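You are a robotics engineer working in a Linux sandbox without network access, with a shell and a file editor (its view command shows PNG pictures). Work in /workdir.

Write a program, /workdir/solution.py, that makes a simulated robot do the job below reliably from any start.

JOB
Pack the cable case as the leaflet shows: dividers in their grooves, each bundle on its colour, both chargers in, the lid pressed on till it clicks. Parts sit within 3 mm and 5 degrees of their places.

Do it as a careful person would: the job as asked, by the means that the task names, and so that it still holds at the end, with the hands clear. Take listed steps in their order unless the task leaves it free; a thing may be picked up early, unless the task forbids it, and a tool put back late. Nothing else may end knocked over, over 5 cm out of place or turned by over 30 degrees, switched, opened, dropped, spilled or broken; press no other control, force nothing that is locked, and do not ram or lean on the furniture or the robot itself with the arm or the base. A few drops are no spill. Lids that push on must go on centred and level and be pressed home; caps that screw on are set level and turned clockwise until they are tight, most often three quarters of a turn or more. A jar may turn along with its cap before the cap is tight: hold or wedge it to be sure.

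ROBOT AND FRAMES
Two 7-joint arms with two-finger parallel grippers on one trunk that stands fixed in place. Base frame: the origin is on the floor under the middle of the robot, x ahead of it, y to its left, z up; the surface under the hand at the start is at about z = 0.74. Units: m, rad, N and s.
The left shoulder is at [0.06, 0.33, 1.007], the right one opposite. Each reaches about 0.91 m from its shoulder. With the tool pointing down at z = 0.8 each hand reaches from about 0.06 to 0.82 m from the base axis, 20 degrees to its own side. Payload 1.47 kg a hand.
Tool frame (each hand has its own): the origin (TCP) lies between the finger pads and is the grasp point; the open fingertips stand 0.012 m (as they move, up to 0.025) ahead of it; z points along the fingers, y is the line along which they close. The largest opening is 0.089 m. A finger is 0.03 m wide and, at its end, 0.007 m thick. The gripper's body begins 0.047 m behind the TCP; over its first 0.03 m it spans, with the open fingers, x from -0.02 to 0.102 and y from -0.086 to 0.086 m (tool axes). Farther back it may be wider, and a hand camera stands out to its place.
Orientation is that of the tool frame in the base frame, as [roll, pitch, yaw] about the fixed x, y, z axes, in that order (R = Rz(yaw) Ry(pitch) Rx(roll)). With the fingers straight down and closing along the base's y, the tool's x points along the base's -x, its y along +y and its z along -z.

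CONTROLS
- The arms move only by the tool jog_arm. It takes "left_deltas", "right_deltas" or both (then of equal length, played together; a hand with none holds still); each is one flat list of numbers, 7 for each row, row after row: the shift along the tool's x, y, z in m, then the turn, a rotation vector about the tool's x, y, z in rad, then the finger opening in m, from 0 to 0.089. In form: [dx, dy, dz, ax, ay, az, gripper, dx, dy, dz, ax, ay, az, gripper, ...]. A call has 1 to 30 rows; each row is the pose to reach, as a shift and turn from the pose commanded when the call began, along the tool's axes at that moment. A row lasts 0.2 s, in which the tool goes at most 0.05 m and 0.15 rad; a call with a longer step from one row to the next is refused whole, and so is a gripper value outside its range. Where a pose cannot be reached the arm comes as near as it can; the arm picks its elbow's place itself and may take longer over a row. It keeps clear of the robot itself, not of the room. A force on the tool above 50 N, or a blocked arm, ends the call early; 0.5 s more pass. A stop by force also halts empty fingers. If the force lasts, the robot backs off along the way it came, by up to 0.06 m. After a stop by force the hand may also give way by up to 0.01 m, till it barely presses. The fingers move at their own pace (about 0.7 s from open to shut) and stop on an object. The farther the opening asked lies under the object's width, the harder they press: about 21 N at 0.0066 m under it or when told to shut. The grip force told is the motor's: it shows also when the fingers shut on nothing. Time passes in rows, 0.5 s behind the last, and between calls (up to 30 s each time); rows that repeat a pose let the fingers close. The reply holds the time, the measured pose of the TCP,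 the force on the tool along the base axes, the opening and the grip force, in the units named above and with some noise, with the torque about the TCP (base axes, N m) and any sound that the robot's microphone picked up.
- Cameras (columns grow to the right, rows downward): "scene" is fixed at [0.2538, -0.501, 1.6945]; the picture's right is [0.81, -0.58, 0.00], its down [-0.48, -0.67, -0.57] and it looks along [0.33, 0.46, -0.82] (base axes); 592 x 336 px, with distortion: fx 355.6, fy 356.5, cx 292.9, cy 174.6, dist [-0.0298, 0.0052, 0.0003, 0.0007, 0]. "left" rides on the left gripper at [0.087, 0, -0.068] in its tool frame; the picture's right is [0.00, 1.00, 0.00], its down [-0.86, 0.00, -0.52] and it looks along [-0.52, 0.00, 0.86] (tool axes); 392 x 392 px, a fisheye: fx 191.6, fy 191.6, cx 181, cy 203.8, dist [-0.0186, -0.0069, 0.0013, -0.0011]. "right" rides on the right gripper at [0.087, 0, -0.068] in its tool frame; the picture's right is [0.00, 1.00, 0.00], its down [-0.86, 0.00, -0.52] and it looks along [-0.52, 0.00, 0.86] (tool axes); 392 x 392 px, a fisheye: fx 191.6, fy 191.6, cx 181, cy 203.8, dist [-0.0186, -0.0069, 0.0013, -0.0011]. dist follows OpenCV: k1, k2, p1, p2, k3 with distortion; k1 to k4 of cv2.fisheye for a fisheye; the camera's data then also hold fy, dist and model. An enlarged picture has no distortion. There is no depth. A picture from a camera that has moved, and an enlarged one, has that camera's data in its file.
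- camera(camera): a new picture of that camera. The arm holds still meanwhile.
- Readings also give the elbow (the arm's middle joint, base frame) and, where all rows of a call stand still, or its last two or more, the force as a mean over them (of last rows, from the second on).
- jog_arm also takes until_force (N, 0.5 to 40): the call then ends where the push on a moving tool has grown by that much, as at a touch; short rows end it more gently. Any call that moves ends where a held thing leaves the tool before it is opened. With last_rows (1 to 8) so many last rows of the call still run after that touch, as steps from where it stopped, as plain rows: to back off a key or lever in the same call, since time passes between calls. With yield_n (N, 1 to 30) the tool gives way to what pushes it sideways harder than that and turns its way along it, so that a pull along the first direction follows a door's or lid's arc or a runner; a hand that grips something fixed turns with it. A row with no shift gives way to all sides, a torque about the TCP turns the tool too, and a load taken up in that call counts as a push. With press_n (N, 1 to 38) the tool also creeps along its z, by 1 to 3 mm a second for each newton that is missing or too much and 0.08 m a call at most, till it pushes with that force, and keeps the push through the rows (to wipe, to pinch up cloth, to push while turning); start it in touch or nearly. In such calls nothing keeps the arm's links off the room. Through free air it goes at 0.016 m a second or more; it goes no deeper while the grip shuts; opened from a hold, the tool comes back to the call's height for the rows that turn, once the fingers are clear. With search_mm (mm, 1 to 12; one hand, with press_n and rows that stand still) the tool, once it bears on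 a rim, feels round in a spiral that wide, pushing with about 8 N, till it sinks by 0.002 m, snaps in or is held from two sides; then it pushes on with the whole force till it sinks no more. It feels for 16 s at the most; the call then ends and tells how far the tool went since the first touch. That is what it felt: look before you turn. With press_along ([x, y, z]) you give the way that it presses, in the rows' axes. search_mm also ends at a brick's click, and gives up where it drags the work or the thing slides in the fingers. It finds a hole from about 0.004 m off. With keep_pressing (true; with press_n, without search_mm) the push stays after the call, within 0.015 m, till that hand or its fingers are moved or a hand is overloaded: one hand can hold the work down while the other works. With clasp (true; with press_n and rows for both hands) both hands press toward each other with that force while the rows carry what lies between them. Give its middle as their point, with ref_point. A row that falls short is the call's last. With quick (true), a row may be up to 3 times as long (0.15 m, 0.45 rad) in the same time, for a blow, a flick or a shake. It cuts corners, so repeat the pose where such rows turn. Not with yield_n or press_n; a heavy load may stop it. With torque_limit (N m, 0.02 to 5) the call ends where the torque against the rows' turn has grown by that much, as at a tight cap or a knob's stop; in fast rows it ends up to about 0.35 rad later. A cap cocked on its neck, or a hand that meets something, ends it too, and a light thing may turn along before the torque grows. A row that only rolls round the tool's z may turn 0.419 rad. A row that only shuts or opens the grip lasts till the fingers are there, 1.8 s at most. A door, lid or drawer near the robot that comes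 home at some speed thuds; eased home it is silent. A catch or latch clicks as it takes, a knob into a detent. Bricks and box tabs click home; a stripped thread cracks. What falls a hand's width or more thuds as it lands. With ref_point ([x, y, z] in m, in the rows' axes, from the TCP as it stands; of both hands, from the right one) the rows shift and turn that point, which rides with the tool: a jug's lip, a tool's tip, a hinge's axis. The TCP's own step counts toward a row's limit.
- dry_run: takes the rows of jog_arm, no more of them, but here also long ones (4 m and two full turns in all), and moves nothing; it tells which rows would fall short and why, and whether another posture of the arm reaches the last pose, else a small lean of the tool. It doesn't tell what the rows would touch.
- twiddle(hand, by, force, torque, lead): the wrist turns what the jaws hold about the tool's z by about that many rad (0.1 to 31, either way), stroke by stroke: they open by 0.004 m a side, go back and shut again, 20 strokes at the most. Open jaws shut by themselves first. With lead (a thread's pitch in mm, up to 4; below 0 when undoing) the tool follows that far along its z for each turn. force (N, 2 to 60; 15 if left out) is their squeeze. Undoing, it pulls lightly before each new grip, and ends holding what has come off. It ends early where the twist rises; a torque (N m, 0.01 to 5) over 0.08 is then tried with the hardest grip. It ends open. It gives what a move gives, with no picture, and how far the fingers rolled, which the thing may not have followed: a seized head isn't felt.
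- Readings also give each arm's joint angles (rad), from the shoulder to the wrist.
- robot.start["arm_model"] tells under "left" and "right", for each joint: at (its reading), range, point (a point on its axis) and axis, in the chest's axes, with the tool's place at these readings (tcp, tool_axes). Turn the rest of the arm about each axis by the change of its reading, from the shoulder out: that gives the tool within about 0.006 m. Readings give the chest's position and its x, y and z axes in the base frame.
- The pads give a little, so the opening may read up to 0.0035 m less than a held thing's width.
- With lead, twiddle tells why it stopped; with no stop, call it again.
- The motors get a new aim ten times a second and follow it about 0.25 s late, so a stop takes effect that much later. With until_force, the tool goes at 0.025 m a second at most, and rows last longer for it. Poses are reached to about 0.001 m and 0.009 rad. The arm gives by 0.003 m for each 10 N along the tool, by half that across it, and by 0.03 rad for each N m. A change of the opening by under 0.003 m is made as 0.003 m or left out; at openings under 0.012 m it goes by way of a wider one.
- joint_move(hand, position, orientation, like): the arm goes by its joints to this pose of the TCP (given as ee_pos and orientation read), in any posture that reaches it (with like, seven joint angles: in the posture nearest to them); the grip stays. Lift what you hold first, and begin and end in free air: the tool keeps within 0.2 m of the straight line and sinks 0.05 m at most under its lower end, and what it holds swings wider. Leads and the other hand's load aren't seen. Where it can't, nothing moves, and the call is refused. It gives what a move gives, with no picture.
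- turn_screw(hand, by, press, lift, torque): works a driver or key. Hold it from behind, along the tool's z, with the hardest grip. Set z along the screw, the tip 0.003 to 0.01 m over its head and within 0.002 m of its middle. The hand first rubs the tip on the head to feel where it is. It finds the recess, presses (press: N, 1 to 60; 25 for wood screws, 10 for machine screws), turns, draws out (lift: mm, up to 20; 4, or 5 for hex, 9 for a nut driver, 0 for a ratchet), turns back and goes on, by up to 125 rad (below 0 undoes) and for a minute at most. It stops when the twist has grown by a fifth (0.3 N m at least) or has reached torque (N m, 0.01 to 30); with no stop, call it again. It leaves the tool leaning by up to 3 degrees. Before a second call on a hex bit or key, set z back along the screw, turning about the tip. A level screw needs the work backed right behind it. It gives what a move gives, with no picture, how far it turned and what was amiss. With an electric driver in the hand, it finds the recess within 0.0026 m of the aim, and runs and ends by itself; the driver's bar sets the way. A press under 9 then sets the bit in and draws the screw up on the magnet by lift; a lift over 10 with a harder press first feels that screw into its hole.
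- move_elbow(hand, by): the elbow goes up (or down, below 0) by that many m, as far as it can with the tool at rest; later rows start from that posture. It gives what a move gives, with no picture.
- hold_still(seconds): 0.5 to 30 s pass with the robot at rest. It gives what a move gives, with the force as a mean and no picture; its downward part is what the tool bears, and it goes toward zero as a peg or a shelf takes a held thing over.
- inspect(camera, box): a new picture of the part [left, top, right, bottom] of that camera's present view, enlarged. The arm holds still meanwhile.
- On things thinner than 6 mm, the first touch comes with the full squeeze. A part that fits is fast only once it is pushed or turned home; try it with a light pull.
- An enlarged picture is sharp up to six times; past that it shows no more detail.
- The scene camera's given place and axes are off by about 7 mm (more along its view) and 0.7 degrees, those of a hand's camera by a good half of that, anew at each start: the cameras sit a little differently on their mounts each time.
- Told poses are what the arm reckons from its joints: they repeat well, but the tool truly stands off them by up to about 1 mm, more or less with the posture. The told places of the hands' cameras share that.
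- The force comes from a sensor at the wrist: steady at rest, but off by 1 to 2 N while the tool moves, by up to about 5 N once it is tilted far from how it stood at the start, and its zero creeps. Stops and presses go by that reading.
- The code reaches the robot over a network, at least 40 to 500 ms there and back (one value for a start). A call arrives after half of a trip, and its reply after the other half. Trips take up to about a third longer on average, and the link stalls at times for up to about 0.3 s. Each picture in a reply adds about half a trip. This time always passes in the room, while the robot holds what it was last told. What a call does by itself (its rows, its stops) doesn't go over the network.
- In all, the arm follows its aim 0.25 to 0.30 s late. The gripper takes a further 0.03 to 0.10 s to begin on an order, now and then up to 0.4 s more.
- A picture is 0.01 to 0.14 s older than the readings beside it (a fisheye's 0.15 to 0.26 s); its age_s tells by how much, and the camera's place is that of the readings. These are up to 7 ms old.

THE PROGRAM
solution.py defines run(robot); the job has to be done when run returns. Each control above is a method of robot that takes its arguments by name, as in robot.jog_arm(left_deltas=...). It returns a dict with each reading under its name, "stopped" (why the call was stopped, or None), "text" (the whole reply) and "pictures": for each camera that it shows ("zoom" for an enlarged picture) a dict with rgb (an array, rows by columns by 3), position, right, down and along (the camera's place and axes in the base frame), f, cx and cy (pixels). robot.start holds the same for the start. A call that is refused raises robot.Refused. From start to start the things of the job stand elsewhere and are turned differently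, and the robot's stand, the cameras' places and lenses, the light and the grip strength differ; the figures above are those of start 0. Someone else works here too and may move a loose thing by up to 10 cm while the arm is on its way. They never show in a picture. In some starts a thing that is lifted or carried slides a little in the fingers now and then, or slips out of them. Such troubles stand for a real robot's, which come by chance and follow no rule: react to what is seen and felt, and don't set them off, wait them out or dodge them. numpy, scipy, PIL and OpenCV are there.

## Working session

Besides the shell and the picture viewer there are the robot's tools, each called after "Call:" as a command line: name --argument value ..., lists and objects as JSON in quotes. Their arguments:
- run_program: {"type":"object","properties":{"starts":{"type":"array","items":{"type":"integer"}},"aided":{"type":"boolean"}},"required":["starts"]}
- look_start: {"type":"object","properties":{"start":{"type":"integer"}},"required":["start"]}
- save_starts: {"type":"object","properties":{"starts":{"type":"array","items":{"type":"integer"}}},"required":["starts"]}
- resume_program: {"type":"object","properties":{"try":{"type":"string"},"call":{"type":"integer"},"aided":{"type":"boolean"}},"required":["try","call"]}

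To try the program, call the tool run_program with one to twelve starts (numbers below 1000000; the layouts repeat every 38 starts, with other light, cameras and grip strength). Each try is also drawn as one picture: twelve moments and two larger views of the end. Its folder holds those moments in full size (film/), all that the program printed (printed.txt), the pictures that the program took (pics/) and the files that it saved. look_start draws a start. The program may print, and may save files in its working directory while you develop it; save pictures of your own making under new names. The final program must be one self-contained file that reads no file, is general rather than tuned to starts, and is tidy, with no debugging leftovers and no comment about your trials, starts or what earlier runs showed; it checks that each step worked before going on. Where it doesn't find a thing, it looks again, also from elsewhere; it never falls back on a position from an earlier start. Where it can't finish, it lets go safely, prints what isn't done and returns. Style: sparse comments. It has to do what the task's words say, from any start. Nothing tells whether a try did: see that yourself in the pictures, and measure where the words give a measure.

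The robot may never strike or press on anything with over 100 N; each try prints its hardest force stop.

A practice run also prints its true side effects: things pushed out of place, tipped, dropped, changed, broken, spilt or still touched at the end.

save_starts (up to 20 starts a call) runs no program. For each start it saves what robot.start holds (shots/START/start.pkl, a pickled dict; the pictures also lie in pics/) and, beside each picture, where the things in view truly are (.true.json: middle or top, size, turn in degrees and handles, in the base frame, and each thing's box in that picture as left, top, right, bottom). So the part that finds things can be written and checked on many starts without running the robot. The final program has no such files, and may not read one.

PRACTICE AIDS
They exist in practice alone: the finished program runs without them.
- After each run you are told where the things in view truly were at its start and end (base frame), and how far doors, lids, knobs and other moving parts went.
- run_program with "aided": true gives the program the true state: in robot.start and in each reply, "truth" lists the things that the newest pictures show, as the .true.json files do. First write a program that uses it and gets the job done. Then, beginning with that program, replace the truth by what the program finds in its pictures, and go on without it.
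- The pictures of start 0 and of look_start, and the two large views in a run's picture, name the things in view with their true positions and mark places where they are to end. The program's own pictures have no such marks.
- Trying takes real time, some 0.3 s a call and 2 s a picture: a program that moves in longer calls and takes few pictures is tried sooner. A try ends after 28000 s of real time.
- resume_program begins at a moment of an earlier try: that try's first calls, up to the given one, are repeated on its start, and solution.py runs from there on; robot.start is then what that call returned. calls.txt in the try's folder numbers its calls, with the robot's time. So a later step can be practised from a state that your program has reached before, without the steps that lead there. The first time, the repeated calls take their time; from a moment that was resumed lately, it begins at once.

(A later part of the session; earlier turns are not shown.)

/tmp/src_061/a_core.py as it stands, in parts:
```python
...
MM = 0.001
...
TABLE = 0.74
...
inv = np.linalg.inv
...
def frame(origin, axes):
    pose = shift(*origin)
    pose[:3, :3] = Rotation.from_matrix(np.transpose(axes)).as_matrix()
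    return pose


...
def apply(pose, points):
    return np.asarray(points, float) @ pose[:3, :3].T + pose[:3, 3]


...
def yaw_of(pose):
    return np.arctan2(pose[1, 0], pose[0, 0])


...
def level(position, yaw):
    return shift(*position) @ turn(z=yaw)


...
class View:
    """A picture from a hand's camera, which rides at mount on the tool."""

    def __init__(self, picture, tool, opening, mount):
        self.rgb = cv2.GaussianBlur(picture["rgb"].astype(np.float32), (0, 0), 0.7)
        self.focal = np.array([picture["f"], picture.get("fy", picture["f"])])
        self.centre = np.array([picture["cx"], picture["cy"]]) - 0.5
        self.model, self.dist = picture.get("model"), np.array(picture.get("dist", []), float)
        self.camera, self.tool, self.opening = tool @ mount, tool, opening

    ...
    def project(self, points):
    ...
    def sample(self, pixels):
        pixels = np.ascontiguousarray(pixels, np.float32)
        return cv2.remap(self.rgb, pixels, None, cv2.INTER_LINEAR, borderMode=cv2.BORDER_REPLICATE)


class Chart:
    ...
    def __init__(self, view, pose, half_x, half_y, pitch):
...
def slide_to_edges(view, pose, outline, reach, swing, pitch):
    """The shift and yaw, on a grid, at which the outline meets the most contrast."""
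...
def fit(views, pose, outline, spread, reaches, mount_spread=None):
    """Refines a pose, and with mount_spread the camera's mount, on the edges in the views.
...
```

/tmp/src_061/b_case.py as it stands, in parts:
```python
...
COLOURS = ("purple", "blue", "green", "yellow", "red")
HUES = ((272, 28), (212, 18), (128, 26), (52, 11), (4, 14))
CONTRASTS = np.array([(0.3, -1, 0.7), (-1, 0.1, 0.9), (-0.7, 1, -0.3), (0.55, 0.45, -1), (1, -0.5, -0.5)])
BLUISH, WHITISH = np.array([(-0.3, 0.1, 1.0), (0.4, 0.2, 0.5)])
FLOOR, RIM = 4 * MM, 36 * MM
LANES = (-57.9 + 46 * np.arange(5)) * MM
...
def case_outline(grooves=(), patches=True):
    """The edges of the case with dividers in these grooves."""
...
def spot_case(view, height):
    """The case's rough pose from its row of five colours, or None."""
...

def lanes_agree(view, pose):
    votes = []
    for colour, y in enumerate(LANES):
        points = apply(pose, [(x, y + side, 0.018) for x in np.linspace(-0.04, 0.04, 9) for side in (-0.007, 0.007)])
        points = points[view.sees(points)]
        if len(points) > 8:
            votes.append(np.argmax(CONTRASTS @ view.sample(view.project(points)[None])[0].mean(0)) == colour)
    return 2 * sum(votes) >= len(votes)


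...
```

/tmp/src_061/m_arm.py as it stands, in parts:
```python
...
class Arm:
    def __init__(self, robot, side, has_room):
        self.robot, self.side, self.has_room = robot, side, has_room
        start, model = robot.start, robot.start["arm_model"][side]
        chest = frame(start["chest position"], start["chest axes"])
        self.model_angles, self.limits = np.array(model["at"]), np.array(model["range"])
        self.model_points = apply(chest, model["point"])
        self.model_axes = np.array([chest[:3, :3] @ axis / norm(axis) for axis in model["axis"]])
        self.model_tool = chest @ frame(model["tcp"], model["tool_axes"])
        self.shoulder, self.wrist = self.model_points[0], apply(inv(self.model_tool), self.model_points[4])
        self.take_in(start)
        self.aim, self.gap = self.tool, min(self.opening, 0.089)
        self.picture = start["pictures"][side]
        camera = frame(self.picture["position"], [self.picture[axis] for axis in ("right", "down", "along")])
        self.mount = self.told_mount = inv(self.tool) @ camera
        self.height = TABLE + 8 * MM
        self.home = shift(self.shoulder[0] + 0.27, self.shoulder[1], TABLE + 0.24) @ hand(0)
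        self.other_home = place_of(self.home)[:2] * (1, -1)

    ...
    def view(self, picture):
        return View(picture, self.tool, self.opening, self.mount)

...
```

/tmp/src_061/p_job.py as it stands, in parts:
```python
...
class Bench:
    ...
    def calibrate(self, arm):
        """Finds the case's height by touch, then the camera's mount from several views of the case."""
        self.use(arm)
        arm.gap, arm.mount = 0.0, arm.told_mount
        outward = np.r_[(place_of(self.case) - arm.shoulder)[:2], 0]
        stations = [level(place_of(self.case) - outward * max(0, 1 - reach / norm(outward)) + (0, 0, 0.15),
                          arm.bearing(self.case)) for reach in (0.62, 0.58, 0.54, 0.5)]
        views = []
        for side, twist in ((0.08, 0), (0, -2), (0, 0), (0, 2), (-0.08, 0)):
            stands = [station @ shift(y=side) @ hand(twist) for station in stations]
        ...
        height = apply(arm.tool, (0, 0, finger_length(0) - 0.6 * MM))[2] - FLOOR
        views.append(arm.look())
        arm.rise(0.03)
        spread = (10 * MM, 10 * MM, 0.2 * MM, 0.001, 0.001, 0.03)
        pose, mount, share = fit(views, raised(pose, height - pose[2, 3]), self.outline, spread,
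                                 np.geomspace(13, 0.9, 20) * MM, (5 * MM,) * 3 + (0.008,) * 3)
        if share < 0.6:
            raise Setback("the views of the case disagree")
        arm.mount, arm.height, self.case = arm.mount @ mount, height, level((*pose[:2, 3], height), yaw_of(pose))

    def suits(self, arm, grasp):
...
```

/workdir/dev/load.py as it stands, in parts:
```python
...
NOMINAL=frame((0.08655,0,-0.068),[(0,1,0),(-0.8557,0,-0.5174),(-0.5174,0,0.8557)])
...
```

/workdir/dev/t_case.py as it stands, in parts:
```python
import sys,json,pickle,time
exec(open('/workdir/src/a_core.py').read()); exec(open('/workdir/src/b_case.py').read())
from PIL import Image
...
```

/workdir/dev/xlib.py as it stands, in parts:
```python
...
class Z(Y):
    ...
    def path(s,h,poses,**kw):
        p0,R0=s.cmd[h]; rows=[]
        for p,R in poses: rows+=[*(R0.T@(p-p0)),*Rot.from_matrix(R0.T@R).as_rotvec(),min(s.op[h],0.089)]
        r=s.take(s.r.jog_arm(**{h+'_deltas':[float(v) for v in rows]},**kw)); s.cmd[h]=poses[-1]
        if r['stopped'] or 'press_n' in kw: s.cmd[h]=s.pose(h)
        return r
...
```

```bash
cd /workdir; python3 - <<'EOF'
import re
def sub(f,a,b):
    s=open(f).read(); assert s.count(a)==1,(f,a,s.count(a)); open(f,'w').write(s.replace(a,b))
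sub('src/b_case.py','HUES = ((272, 28), (212, 18), (128, 26), (52, 11), (4, 14))\n','HUES = ((284, 40), (212, 18), (128, 26), (52, 11), (4, 14))\nTINT = np.array([1.056, 1, 0.802])\n')
sub('src/b_case.py','''def lanes_agree(view, pose):''','''def white_balance(views, pose):
    """The gains that give the five colours of the case, taken together, their known tint."""
    lanes = [apply(pose, [(x, y, FLOOR) for x in np.linspace(-0.025, 0.025, 9)]) for y in LANES]
    tint = sum(np.median([view.sample(view.project(lane)[None])[0] for view in views], (0, 1)) for lane in lanes)
    return TINT * tint[1] / tint


def lanes_agree(view, pose):''')
sub('src/a_core.py','''    def __init__(self, picture, tool, opening, mount):
        self.rgb = cv2.GaussianBlur(picture["rgb"].astype(np.float32), (0, 0), 0.7)''','''    def __init__(self, picture, tool, opening, mount, gains=1.0):
        self.rgb = cv2.GaussianBlur(np.float32(picture["rgb"] * gains), (0, 0), 0.7)''')
sub('src/m_arm.py','''        self.height = TABLE + 8 * MM\n''','''        self.height, self.gains = TABLE + 8 * MM, np.ones(3)\n''')
sub('src/m_arm.py','return View(picture, self.tool, self.opening, self.mount)','return View(picture, self.tool, self.opening, self.mount, self.gains)')
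sub('src/p_job.py','''"""Finds the case's height by touch, then the camera's mount from several views of the case."""''','''"""Finds the case's height by touch, then the camera's mount and colour cast from several views of the case."""''')
sub('src/p_job.py','''        arm.mount, arm.height, self.case = arm.mount @ mount, height, level((*pose[:2, 3], height), yaw_of(pose))
''','''        arm.mount, arm.gains = arm.mount @ mount, white_balance(views, pose)
        arm.height, self.case = height, level((*pose[:2, 3], height), yaw_of(pose))
''')
EOF
cat dev/rec.py | head -40
cat > /tmp/h4.py <<'EOF'
exec(open('/workdir/dev/load.py').read())
def picture(d,n):
    j=json.load(open(f'{d}/pics/{n}.json')); j['rgb']=np.array(Image.open(f'{d}/pics/{n}.png').convert('RGB')); return j
def mkview(j,g=1.0):
    cam=frame(j['position'],[j[a] for a in('right','down','along')]); return View(j,cam@inv(NOMINAL),0.0,NOMINAL,g)
G=[]
for d in sorted(glob.glob('runs/061_start*'))+sorted(glob.glob('runs/058_start*')):
    names=sorted(os.path.basename(f)[:-4] for f in glob.glob(d+'/pics/*.png'))
    for h in('left','right'):
        ns=[n for n in names if n.endswith(h)][1:7]
        vs=[mkview(picture(d,n)) for n in ns]
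        pose=spot_case(vs[2],TABLE+0.008); pose=slide_to_edges(vs[2],pose,case_outline(),14*MM,0.07,2*MM)
        pose,m,share=fit(vs,pose,case_outline(),(10*MM,10*MM,2*MM,0.001,0.001,0.03),np.geomspace(13,0.9,8)*MM,(5*MM,)*3+(0.008,)*3)
        g=white_balance(vs,pose); G.append(g)
        v=mkview(picture(d,ns[2]),g); v.camera=vs[2].camera
        c=np.array([np.median(v.sample(v.project(apply(pose,[(x,y,FLOOR) for x in np.linspace(-.02,.02,9)]))[None])[0],0) for y in LANES])
        print(d[-3:],h,'%.2f'%share,g,cv2.cvtColor(np.float32(c)[None]/255,cv2.COLOR_RGB2HSV)[0,:,0].round(),flush=True)
print(np.median(G,0).round(3).tolist())
EOF
time python3 /tmp/h4.py
```

```text
import pickle, sys, traceback
np.set_printoptions(precision=2, suppress=True, linewidth=200)
class Recorder:
    def __init__(s, robot):
        s.r, s.start, s.Refused, s.log, s.last, s.n, s.arms, s.tag = robot, robot.start, robot.Refused, [], robot.start, 0, {}, None
    def __getattr__(s, name):
        def call(**kw):
            s.n += 1
            r = getattr(s.r, name)(**kw); s.last = {**s.last, **r}
            if name in ('camera', 'inspect'):
                h = kw['camera']; p = dict(r['pictures']['zoom' if name == 'inspect' else h])
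                p['rgb'] = cv2.imencode('.png', p['rgb'])[1]
                stack = [f.name for f in traceback.extract_stack()[:-1]]
                e = dict(n=s.n, side=h, pic=p, stack=stack[stack.index('run') + 1:] if 'run' in stack else stack, truth=r.get('truth'), clock=s.last['clock'], tag=s.tag)
                if h != 'scene':
                    T = s.arms[h].tool
                    e.update(tool=T, opening=s.arms[h].opening, mount=s.arms[h].mount, height=getattr(s.arms[h], 'height', None), case=s.job.case)
                s.log.append(e)
            return r
        return call
    def things(s, name): return [t for t in s.last['truth'] if t['name'] == name]
    def dump(s): pickle.dump(s.log, open('log.pkl', 'wb'))
    def attach(s, job):
        s.job = job; s.arms = {a.side: a for a in job.arms}
122 left 0.85 [0.99 1.   0.98] [276. 211. 125.  49.   7.]
122 right 0.84 [1.02 1.   0.99] [275. 212. 125.  49.   6.]
123 left 0.82 [1.03 1.   0.98] [272. 210. 130.  50.   6.]
123 right 0.81 [0.99 1.   0.95] [279. 210. 123.  48.   7.]
124 left 0.85 [1.04 1.   0.98] [270. 210. 132.  50.   6.]
124 right 0.87 [1.01 1.   1.02] [276. 211. 128.  48.   6.]
125 left 0.90 [1.04 1.   1.02] [274. 213. 130.  48.   6.]
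125 right 0.85 [1.06 1.   1.04] [286. 215. 125.  44.   6.]
126 left 0.82 [1.02 1.   0.99] [266. 213. 133.  51.   5.]
126 right 0.88 [1.01 1.   1.02] [267. 212. 133.  50.   5.]
127 left 0.85 [1.01 1.   1.05] [269. 212. 129.  49.   6.]
127 right 0.73 [1.01 1.   1.05] [273. 213. 127.  47.   6.]
128 left 0.83 [0.99 1.   1.04] [267. 212. 130.  49.   6.]
128 right 0.85 [1.02 1.   1.  ] [272. 211. 128.  49.   7.]
129 left 0.88 [0.9  1.   1.12] [280. 213. 125.  47.   9.]
129 right 0.86 [1.02 1.   1.04] [277. 213. 125.  46.   6.]
130 left 0.84 [1.02 1.   1.01] [272. 211. 128.  48.   6.]
130 right 0.88 [1.01 1.   1.  ] [276. 211. 126.  49.   6.]
131 left 0.86 [1.08 1.   0.92] [275. 211. 126.  47.   5.]
131 right 0.82 [1.11 1.   0.92] [281. 212. 123.  46.   7.]
132 left 0.85 [1.02 1.   0.96] [271. 211. 128.  48.   7.]
132 right 0.80 [1.04 1.   0.96] [278. 213. 125.  47.   6.]
133 left 0.82 [1.01 1.   1.  ] [266. 212. 132.  51.   5.]
133 right 0.79 [1.02 1.   0.98] [271. 212. 130.  50.   5.]
110 left 0.87 [1.03 1.   0.99] [269. 211. 131.  50.   6.]
110 right 0.76 [1.   1.   0.98] [275. 210. 128.  50.   7.]
111 left 0.82 [0.98 1.   0.99] [272. 211. 127.  49.   7.]
111 right 0.87 [0.97 1.   1.05] [271. 213. 129.  50.   6.]
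112 left 0.76 [0.95 1.   1.1 ] [271. 212. 128.  49.   7.]
112 right 0.86 [1.   1.   1.09] [273. 212. 126.  48.   7.]
113 left 0.87 [1.02 1.   1.01] [272. 211. 130.  48.   5.]
113 right 0.85 [1.01 1.   0.99] [272. 213. 130.  48.   4.]
114 left 0.83 [0.97 1.   1.08] [272. 211. 129.  49.   6.]
114 right 0.85 [1.   1.   1.04] [276. 212. 125.  48.   6.]
115 left 0.85 [1.13 1.   0.93] [273. 211. 128.  47.   6.]
115 right 0.84 [1.04 1.   0.97] [279. 211. 123.  47.   7.]
116 left 0.86 [1.   1.   1.06] [271. 211. 127.  49.   6.]
116 right 0.86 [0.97 1.   1.03] [273. 211. 126.  48.   7.]
117 left 0.82 [0.97 1.   0.98] [278. 211. 124.  48.   7.]
117 right 0.75 [1.   1.   0.98] [275. 212. 124.  47.   6.]
118 left 0.86 [0.98 1.   1.05] [273. 211. 125.  49.   7.]
118 right 0.84 [1.05 1.   1.01] [281. 212. 123.  47.   7.]
119 left 0.81 [0.99 1.   1.  ] [273. 211. 126.  49.   7.]
119 right 0.78 [0.97 1.   1.03] [276. 212. 124.  47.   7.]
120 left 0.79 [1.05 1.   0.96] [275. 212. 126.  47.   6.]
120 right 0.87 [1.03 1.   0.98] [274. 211. 125.  47.   7.]
121 left 0.82 [1.02 1.   1.06] [275. 211. 125.  48.   7.]
121 right 0.85 [1.03 1.   1.06] [278. 212. 121.  47.   7.]
[1.012, 1.0, 0.998]
real	0m51.792s
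user	0m49.128s
sys	0m0.697s
```

```bash
cd /workdir; cat > /tmp/h5.py <<'EOF'
exec(open('/workdir/dev/load.py').read())
def picture(d,n):
    j=json.load(open(f'{d}/pics/{n}.json')); j['rgb']=np.array(Image.open(f'{d}/pics/{n}.png').convert('RGB')); return j
def mkview(j,g=1.0):
    cam=frame(j['position'],[j[a] for a in('right','down','along')]); return View(j,cam@inv(NOMINAL),0.0,NOMINAL,g)
for d,h in (('runs/061_start125','right'),('runs/061_start129','left'),('runs/061_start131','right')):
    names=sorted(os.path.basename(f)[:-4] for f in glob.glob(d+'/pics/*.png'))
    ns=[n for n in names if n.endswith(h)][1:7]
    vs=[mkview(picture(d,n)) for n in ns]
    pose=spot_case(vs[2],TABLE+0.008); pose=slide_to_edges(vs[2],pose,case_outline(),14*MM,0.07,2*MM)
    pose,m,share=fit(vs,pose,case_outline(),(10*MM,10*MM,2*MM,0.001,0.001,0.03),np.geomspace(13,0.9,8)*MM,(5*MM,)*3+(0.008,)*3)
    print(d,h,white_balance(vs,pose))
    for n,v in zip(ns,vs):
        c=np.array([np.median(v.sample(v.project(apply(pose,[(x,y,FLOOR) for x in np.linspace(-.02,.02,9)]))[None])[0],0) for y in LANES])
        print('  ',n,white_balance([v],pose),cv2.cvtColor(np.float32(c)[None]/255,cv2.COLOR_RGB2HSV)[0,:,0].round(),c.sum(1).round())
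    out=[]
    for n in [n for n in names if n.endswith(h)][:60]:
        v=mkview(picture(d,n)); c=v.centre; r=int(c[1]+0.78*v.focal[0]); b=v.rgb[r-8:r+8,int(c[0])-50:int(c[0])+50].reshape(-1,3).mean(0); out.append(b)
    out=np.array(out); print('  body r/g',(out[:,0]/out[:,1])[::3],'\n  b/g',(out[:,2]/out[:,1])[::3])
EOF
time python3 /tmp/h5.py
```

```text
runs/061_start125 right [1.06 1.   1.04]
   039_right [0.99 1.   1.01] [274. 212. 125.  48.   6.] [152. 282. 229. 321. 194.]
   043_right [1.23 1.   1.05] [284. 211. 126.  48.  45.] [101. 271. 220. 333.  97.]
   047_right [1.03 1.   1.05] [280. 212. 126.  48.   7.] [131. 267. 217. 323. 140.]
   051_right [1.03 1.   1.05] [278. 212. 126.  48.   7.] [111. 248. 201. 300. 131.]
   055_right [1.06 1.   1.06] [280. 211. 126.  48.   7.] [102. 241. 194. 291. 120.]
   062_right [1.13 1.   0.82] [274. 213. 126.  48.   7.] [155. 284. 216.  41.  94.]
  body r/g [1.02 1.02 1.17 0.99 1.17 1.05 1.18 1.12 1.12 0.99 1.05 0.91 0.89] 
  b/g [0.87 0.86 0.71 0.91 0.71 0.82 0.7  0.74 0.74 0.91 0.81 0.87 0.87]
runs/061_start129 left [0.9  1.   1.12]
   006_left [0.87 1.   1.11] [320. 210. 107.  42.   9.] [156. 220. 180. 273. 160.]
   010_left [0.89 1.   1.13] [308. 209. 110.  42.   8.] [125. 201. 163. 261. 126.]
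   014_left [0.9  1.   1.13] [318. 210. 110.  42.   9.] [138. 199. 160. 250. 123.]
   017_left [0.9 1.  1.1] [315. 211. 106.  42.   8.] [160. 222. 186. 275. 138.]
   021_left [0.9  1.   1.11] [308. 208. 111.  42.   8.] [131. 201. 160. 236. 129.]
   027_left [0.97 1.   0.87] [314. 210. 106.  34.   9.] [159. 220. 181.  29.  99.]
  body r/g [1.14 1.07 1.09 1.11 1.09 1.1  1.09 1.11 1.09 1.1  1.09 1.11 1.09 1.1  1.09 1.11 1.09 1.1  1.09 1.11] 
  b/g [0.8  0.86 0.83 0.78 0.83 0.84 0.84 0.79 0.82 0.84 0.84 0.79 0.83 0.84 0.84 0.79 0.83 0.84 0.84 0.79]
runs/061_start131 right [1.11 1.   0.92]
   036_right [1.05 1.   0.9 ] [256. 214. 136.  52.   5.] [217. 332. 268. 366. 229.]
   040_right [1.33 1.   0.89] [261. 213. 135.  53. 203.] [162. 280. 217. 250.  88.]
   044_right [1.1  1.   0.92] [257. 214. 136.  53.   5.] [188. 289. 229. 330. 145.]
   047_right [1.11 1.   0.92] [259. 213. 136.  52.   5.] [181. 294. 231. 332. 144.]
   051_right [1.11 1.   0.92] [257. 213. 135.  52.   5.] [191. 291. 228. 315. 144.]
   058_right [1.21 1.   0.74] [259. 213. 137.  54.   5.] [153. 260. 206.  39.  95.]
  body r/g [0.99 0.94 0.93 0.94 0.94 0.92 0.96 0.91 0.94 1.   0.94] 
  b/g [0.93 0.9  0.95 0.94 0.89 0.96 0.88 0.97 0.94 0.92 0.9 ]
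real	0m5.003s
user	0m4.712s
sys	0m0.203s
```

```bash
cd /workdir; python3 - <<'EOF'
def sub(f,a,b):
    s=open(f).read(); assert s.count(a)==1,(f,a,s.count(a)); open(f,'w').write(s.replace(a,b))
sub('src/b_case.py','''    """The gains that give the five colours of the case, taken together, their known tint."""
    lanes = [apply(pose, [(x, y, FLOOR) for x in np.linspace(-0.025, 0.025, 9)]) for y in LANES]
    tint = sum(np.median([view.sample(view.project(lane)[None])[0] for view in views], (0, 1)) for lane in lanes)
    return TINT * tint[1] / tint
''','''    """The gains that give the three middle lanes' colours, taken together, their known tint."""
    points = apply(pose, [[(x, y, FLOOR) for x in np.linspace(-0.025, 0.025, 9)] for y in LANES[1:4]])
    colours = np.hstack([view.sample(view.project(points)) for view in views]) + 1
    tint = np.median(colours / colours.sum(2, keepdims=True), axis=1).sum(0)
    return TINT * tint[1] / tint
''')
EOF
python3 /tmp/h4.py | tail -1;  python3 /tmp/h5.py | grep -v "body\|b/g"
```

```text
[1.379, 1.0, 1.106]
runs/061_start125 right [1.35 1.   1.12]
   039_right [1.29 1.   1.09] [274. 212. 125.  48.   6.] [152. 282. 229. 321. 194.]
   043_right [1.39 1.   1.12] [284. 211. 126.  48.  45.] [101. 271. 220. 333.  97.]
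   047_right [1.35 1.   1.12] [280. 212. 126.  48.   7.] [131. 267. 217. 323. 140.]
   051_right [1.36 1.   1.11] [278. 212. 126.  48.   7.] [111. 248. 201. 300. 131.]
   055_right [1.39 1.   1.13] [280. 211. 126.  48.   7.] [102. 241. 194. 291. 120.]
   062_right [1.3  1.   1.11] [274. 213. 126.  48.   7.] [155. 284. 216.  41.  94.]
runs/061_start129 left [1.21 1.   1.24]
   006_left [1.19 1.   1.21] [320. 210. 107.  42.   9.] [156. 220. 180. 273. 160.]
   010_left [1.26 1.   1.25] [308. 209. 110.  42.   8.] [125. 201. 163. 261. 126.]
   014_left [1.23 1.   1.24] [318. 210. 110.  42.   9.] [138. 199. 160. 250. 123.]
   017_left [1.18 1.   1.2 ] [315. 211. 106.  42.   8.] [160. 222. 186. 275. 138.]
   021_left [1.26 1.   1.25] [308. 208. 111.  42.   8.] [131. 201. 160. 236. 129.]
   027_left [1.16 1.   1.22] [314. 210. 106.  34.   9.] [159. 220. 181.  29.  99.]
runs/061_start131 right [1.42 1.   1.03]
   036_right [1.38 1.   1.01] [256. 214. 136.  52.   5.] [217. 332. 268. 366. 229.]
   040_right [1.51 1.   1.01] [261. 213. 135.  53. 203.] [162. 280. 217. 250.  88.]
   044_right [1.41 1.   1.03] [257. 214. 136.  53.   5.] [188. 289. 229. 330. 145.]
   047_right [1.44 1.   1.04] [259. 213. 136.  52.   5.] [181. 294. 231. 332. 144.]
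   051_right [1.44 1.   1.04] [257. 213. 135.  52.   5.] [191. 291. 228. 315. 144.]
   058_right [1.39 1.   1.03] [259. 213. 137.  54.   5.] [153. 260. 206.  39.  95.]
```

```bash
cd /workdir; sed -i 's/^TINT = .*/TINT = np.array([0.766, 1, 0.725])/' src/b_case.py; python3 /tmp/h4.py | awk 'NR%2==1 || /^129|^125|^\[/' ; ./build.sh; python3 -c "import solution"; awk 'length>120' solution.py; diff /tmp/sol_061.py solution.py
```

```text
122 left 0.85 [0.97 1.   0.98] [273. 210. 126.  50.   7.]
123 left 0.82 [1.05 1.   0.99] [274. 211. 129.  49.   6.]
124 left 0.85 [1.07 1.   0.98] [274. 211. 130.  48.   5.]
125 left 0.90 [1.03 1.   0.99] [276. 212. 128.  48.   6.]
125 right 0.85 [0.98 1.   1.01] [274. 212. 128.  50.   7.]
126 left 0.82 [1.06 1.   0.96] [273. 212. 130.  48.   5.]
127 left 0.85 [1.03 1.   1.06] [272. 213. 128.  48.   6.]
128 left 0.83 [1.01 1.   1.01] [272. 211. 127.  48.   7.]
129 left 0.88 [0.88 1.   1.12] [275. 212. 126.  49.   9.]
129 right 0.86 [0.97 1.   1.03] [269. 211. 128.  50.   7.]
130 left 0.84 [1.01 1.   1.  ] [272. 211. 127.  48.   6.]
131 left 0.86 [1.05 1.   0.93] [269. 211. 129.  50.   6.]
132 left 0.85 [1.01 1.   0.96] [269. 211. 129.  49.   7.]
133 left 0.82 [1.04 1.   0.96] [273. 211. 128.  49.   6.]
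110 left 0.87 [1.05 1.   0.97] [273. 210. 129.  49.   6.]
111 left 0.82 [0.97 1.   1.  ] [269. 211. 128.  50.   7.]
112 left 0.76 [0.96 1.   1.07] [275. 212. 126.  48.   7.]
113 left 0.87 [1.02 1.   1.  ] [272. 211. 129.  48.   5.]
114 left 0.83 [0.99 1.   1.08] [274. 211. 128.  48.   6.]
115 left 0.85 [1.11 1.   0.95] [268. 211. 130.  49.   5.]
116 left 0.86 [1.   1.   1.06] [271. 211. 127.  49.   6.]
117 left 0.82 [0.95 1.   1.  ] [272. 212. 127.  50.   6.]
118 left 0.86 [1.   1.   1.06] [274. 212. 125.  48.   7.]
119 left 0.81 [0.98 1.   1.02] [270. 211. 128.  49.   7.]
120 left 0.79 [1.02 1.   0.97] [271. 212. 129.  49.   6.]
121 left 0.82 [1.01 1.   1.06] [273. 211. 127.  49.   6.]
[1.0, 1.0, 0.999]
2018 solution.py
154,155c154,155
<     def __init__(self, picture, tool, opening, mount):
<         self.rgb = cv2.GaussianBlur(picture["rgb"].astype(np.float32), (0, 0), 0.7)
---
>     def __init__(self, picture, tool, opening, mount, gains=1.0):
>         self.rgb = cv2.GaussianBlur(np.float32(picture["rgb"] * gains), (0, 0), 0.7)
417c417,418
< HUES = ((272, 28), (212, 18), (128, 26), (52, 11), (4, 14))
---
> HUES = ((284, 40), (212, 18), (128, 26), (52, 11), (4, 14))
> TINT = np.array([0.766, 1, 0.725])
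489a491,498
> def white_balance(views, pose):
>     """The gains that give the three middle lanes' colours, taken together, their known tint."""
>     points = apply(pose, [[(x, y, FLOOR) for x in np.linspace(-0.025, 0.025, 9)] for y in LANES[1:4]])
>     colours = np.hstack([view.sample(view.project(points)) for view in views]) + 1
>     tint = np.median(colours / colours.sum(2, keepdims=True), axis=1).sum(0)
>     return TINT * tint[1] / tint
> 
> 
896c905
<         self.height = TABLE + 8 * MM
---
>         self.height, self.gains = TABLE + 8 * MM, np.ones(3)
1084c1093
<         return View(picture, self.tool, self.opening, self.mount)
---
>         return View(picture, self.tool, self.opening, self.mount, self.gains)
1300c1309
<         """Finds the case's height by touch, then the camera's mount from several views of the case."""
---
>         """Finds the case's height by touch, then the camera's mount and colour cast from several views of the case."""
1330c1339,1340
<         arm.mount, arm.height, self.case = arm.mount @ mount, height, level((*pose[:2, 3], height), yaw_of(pose))
---
>         arm.mount, arm.gains = arm.mount @ mount, white_balance(views, pose)
>         arm.height, self.case = height, level((*pose[:2, 3], height), yaw_of(pose))
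```

Call:
run_program --starts '[129]'

```text
start 129: the program ran to its end; ended at 931 s after 582 calls; force stops 0; side effects: none; picture: runs/062_start129/film.png
truly, at the start (base frame, m): case divider middle [0.511, -0.34, 0.766], turned -90.0 degrees; case divider middle [0.547, -0.34, 0.766], turned -90.0 degrees; case divider middle [0.583, -0.34, 0.766], turned -90.0 degrees; case divider middle [0.619, -0.34, 0.766], turned -90.0 degrees; cable bundle middle [0.564, 0.317, 0.76], turned -172.0 degrees; cable bundle middle [0.701, 0.324, 0.758], turned -140.0 degrees; cable bundle middle [0.555, 0.26, 0.761], turned 6.0 degrees; cable bundle middle [0.56, 0.175, 0.761], turned -5.0 degrees; cable bundle middle [0.721, 0.183, 0.761], turned 125.0 degrees; travel charger middle [0.716, -0.277, 0.759], turned 176.0 degrees; travel charger middle [0.701, -0.387, 0.759], turned 33.0 degrees; case lid middle [0.718, -0.06, 0.762], turned -90.0 degrees; orange t-shirt middle [0.537, -0.585, 0.767], its own corners (two of the hem, then the upper outer ends) [[0.528, -0.624, 0.746], [0.546, -0.638, 0.745], [0.628, -0.592, 0.746], [0.458, -0.681, 0.745]], the middle of its top edge [0.489, -0.581, 0.745], 25% lying open; laundry basket middle [0.55, -0.592, 0.76], turned -90.0 degrees; blue flannel middle [0.757, -0.54, 0.762], its own corners [[0.772, -0.57, 0.743], [0.748, -0.655, 0.752], [0.817, -0.602, 0.743], [0.736, -0.447, 0.745]], 26% lying open; cable case middle [0.545, -0.06, 0.766], turned -90.0 degrees
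truly, at the end (base frame, m): case divider middle [0.552, 0.043, 0.767], turned 180.0 degrees; case divider middle [0.552, -0.049, 0.767], turned 180.0 degrees; case divider middle [0.552, -0.095, 0.767], turned 180.0 degrees; case divider middle [0.552, -0.003, 0.767], turned 180.0 degrees; cable bundle middle [0.552, 0.066, 0.765], turned -2.0 degrees; cable bundle middle [0.552, 0.02, 0.765], turned 1.0 degrees; cable bundle middle [0.552, -0.027, 0.765], turned 2.0 degrees; cable bundle middle [0.55, -0.072, 0.765], turned 0.0 degrees; cable bundle middle [0.551, -0.117, 0.765], turned -1.0 degrees; travel charger middle [0.52, -0.176, 0.763], turned -90.0 degrees; travel charger middle [0.582, -0.176, 0.763], turned 90.0 degrees; case lid middle [0.551, -0.06, 0.791], turned -90.0 degrees; orange t-shirt middle [0.537, -0.585, 0.767], its own corners (two of the hem, then the upper outer ends) [[0.528, -0.624, 0.746], [0.546, -0.638, 0.745], [0.628, -0.592, 0.746], [0.458, -0.681, 0.745]], the middle of its top edge [0.489, -0.581, 0.745], 25% lying open; cable case middle [0.551, -0.06, 0.766], turned -90.0 degrees; laundry basket middle [0.55, -0.592, 0.76], turned -90.0 degrees
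```

```bash
cd /workdir; cp solution.py /tmp/sol_062.py; rm -rf /tmp/src_062; cp -r src /tmp/src_062
```

```text
(no output)
```

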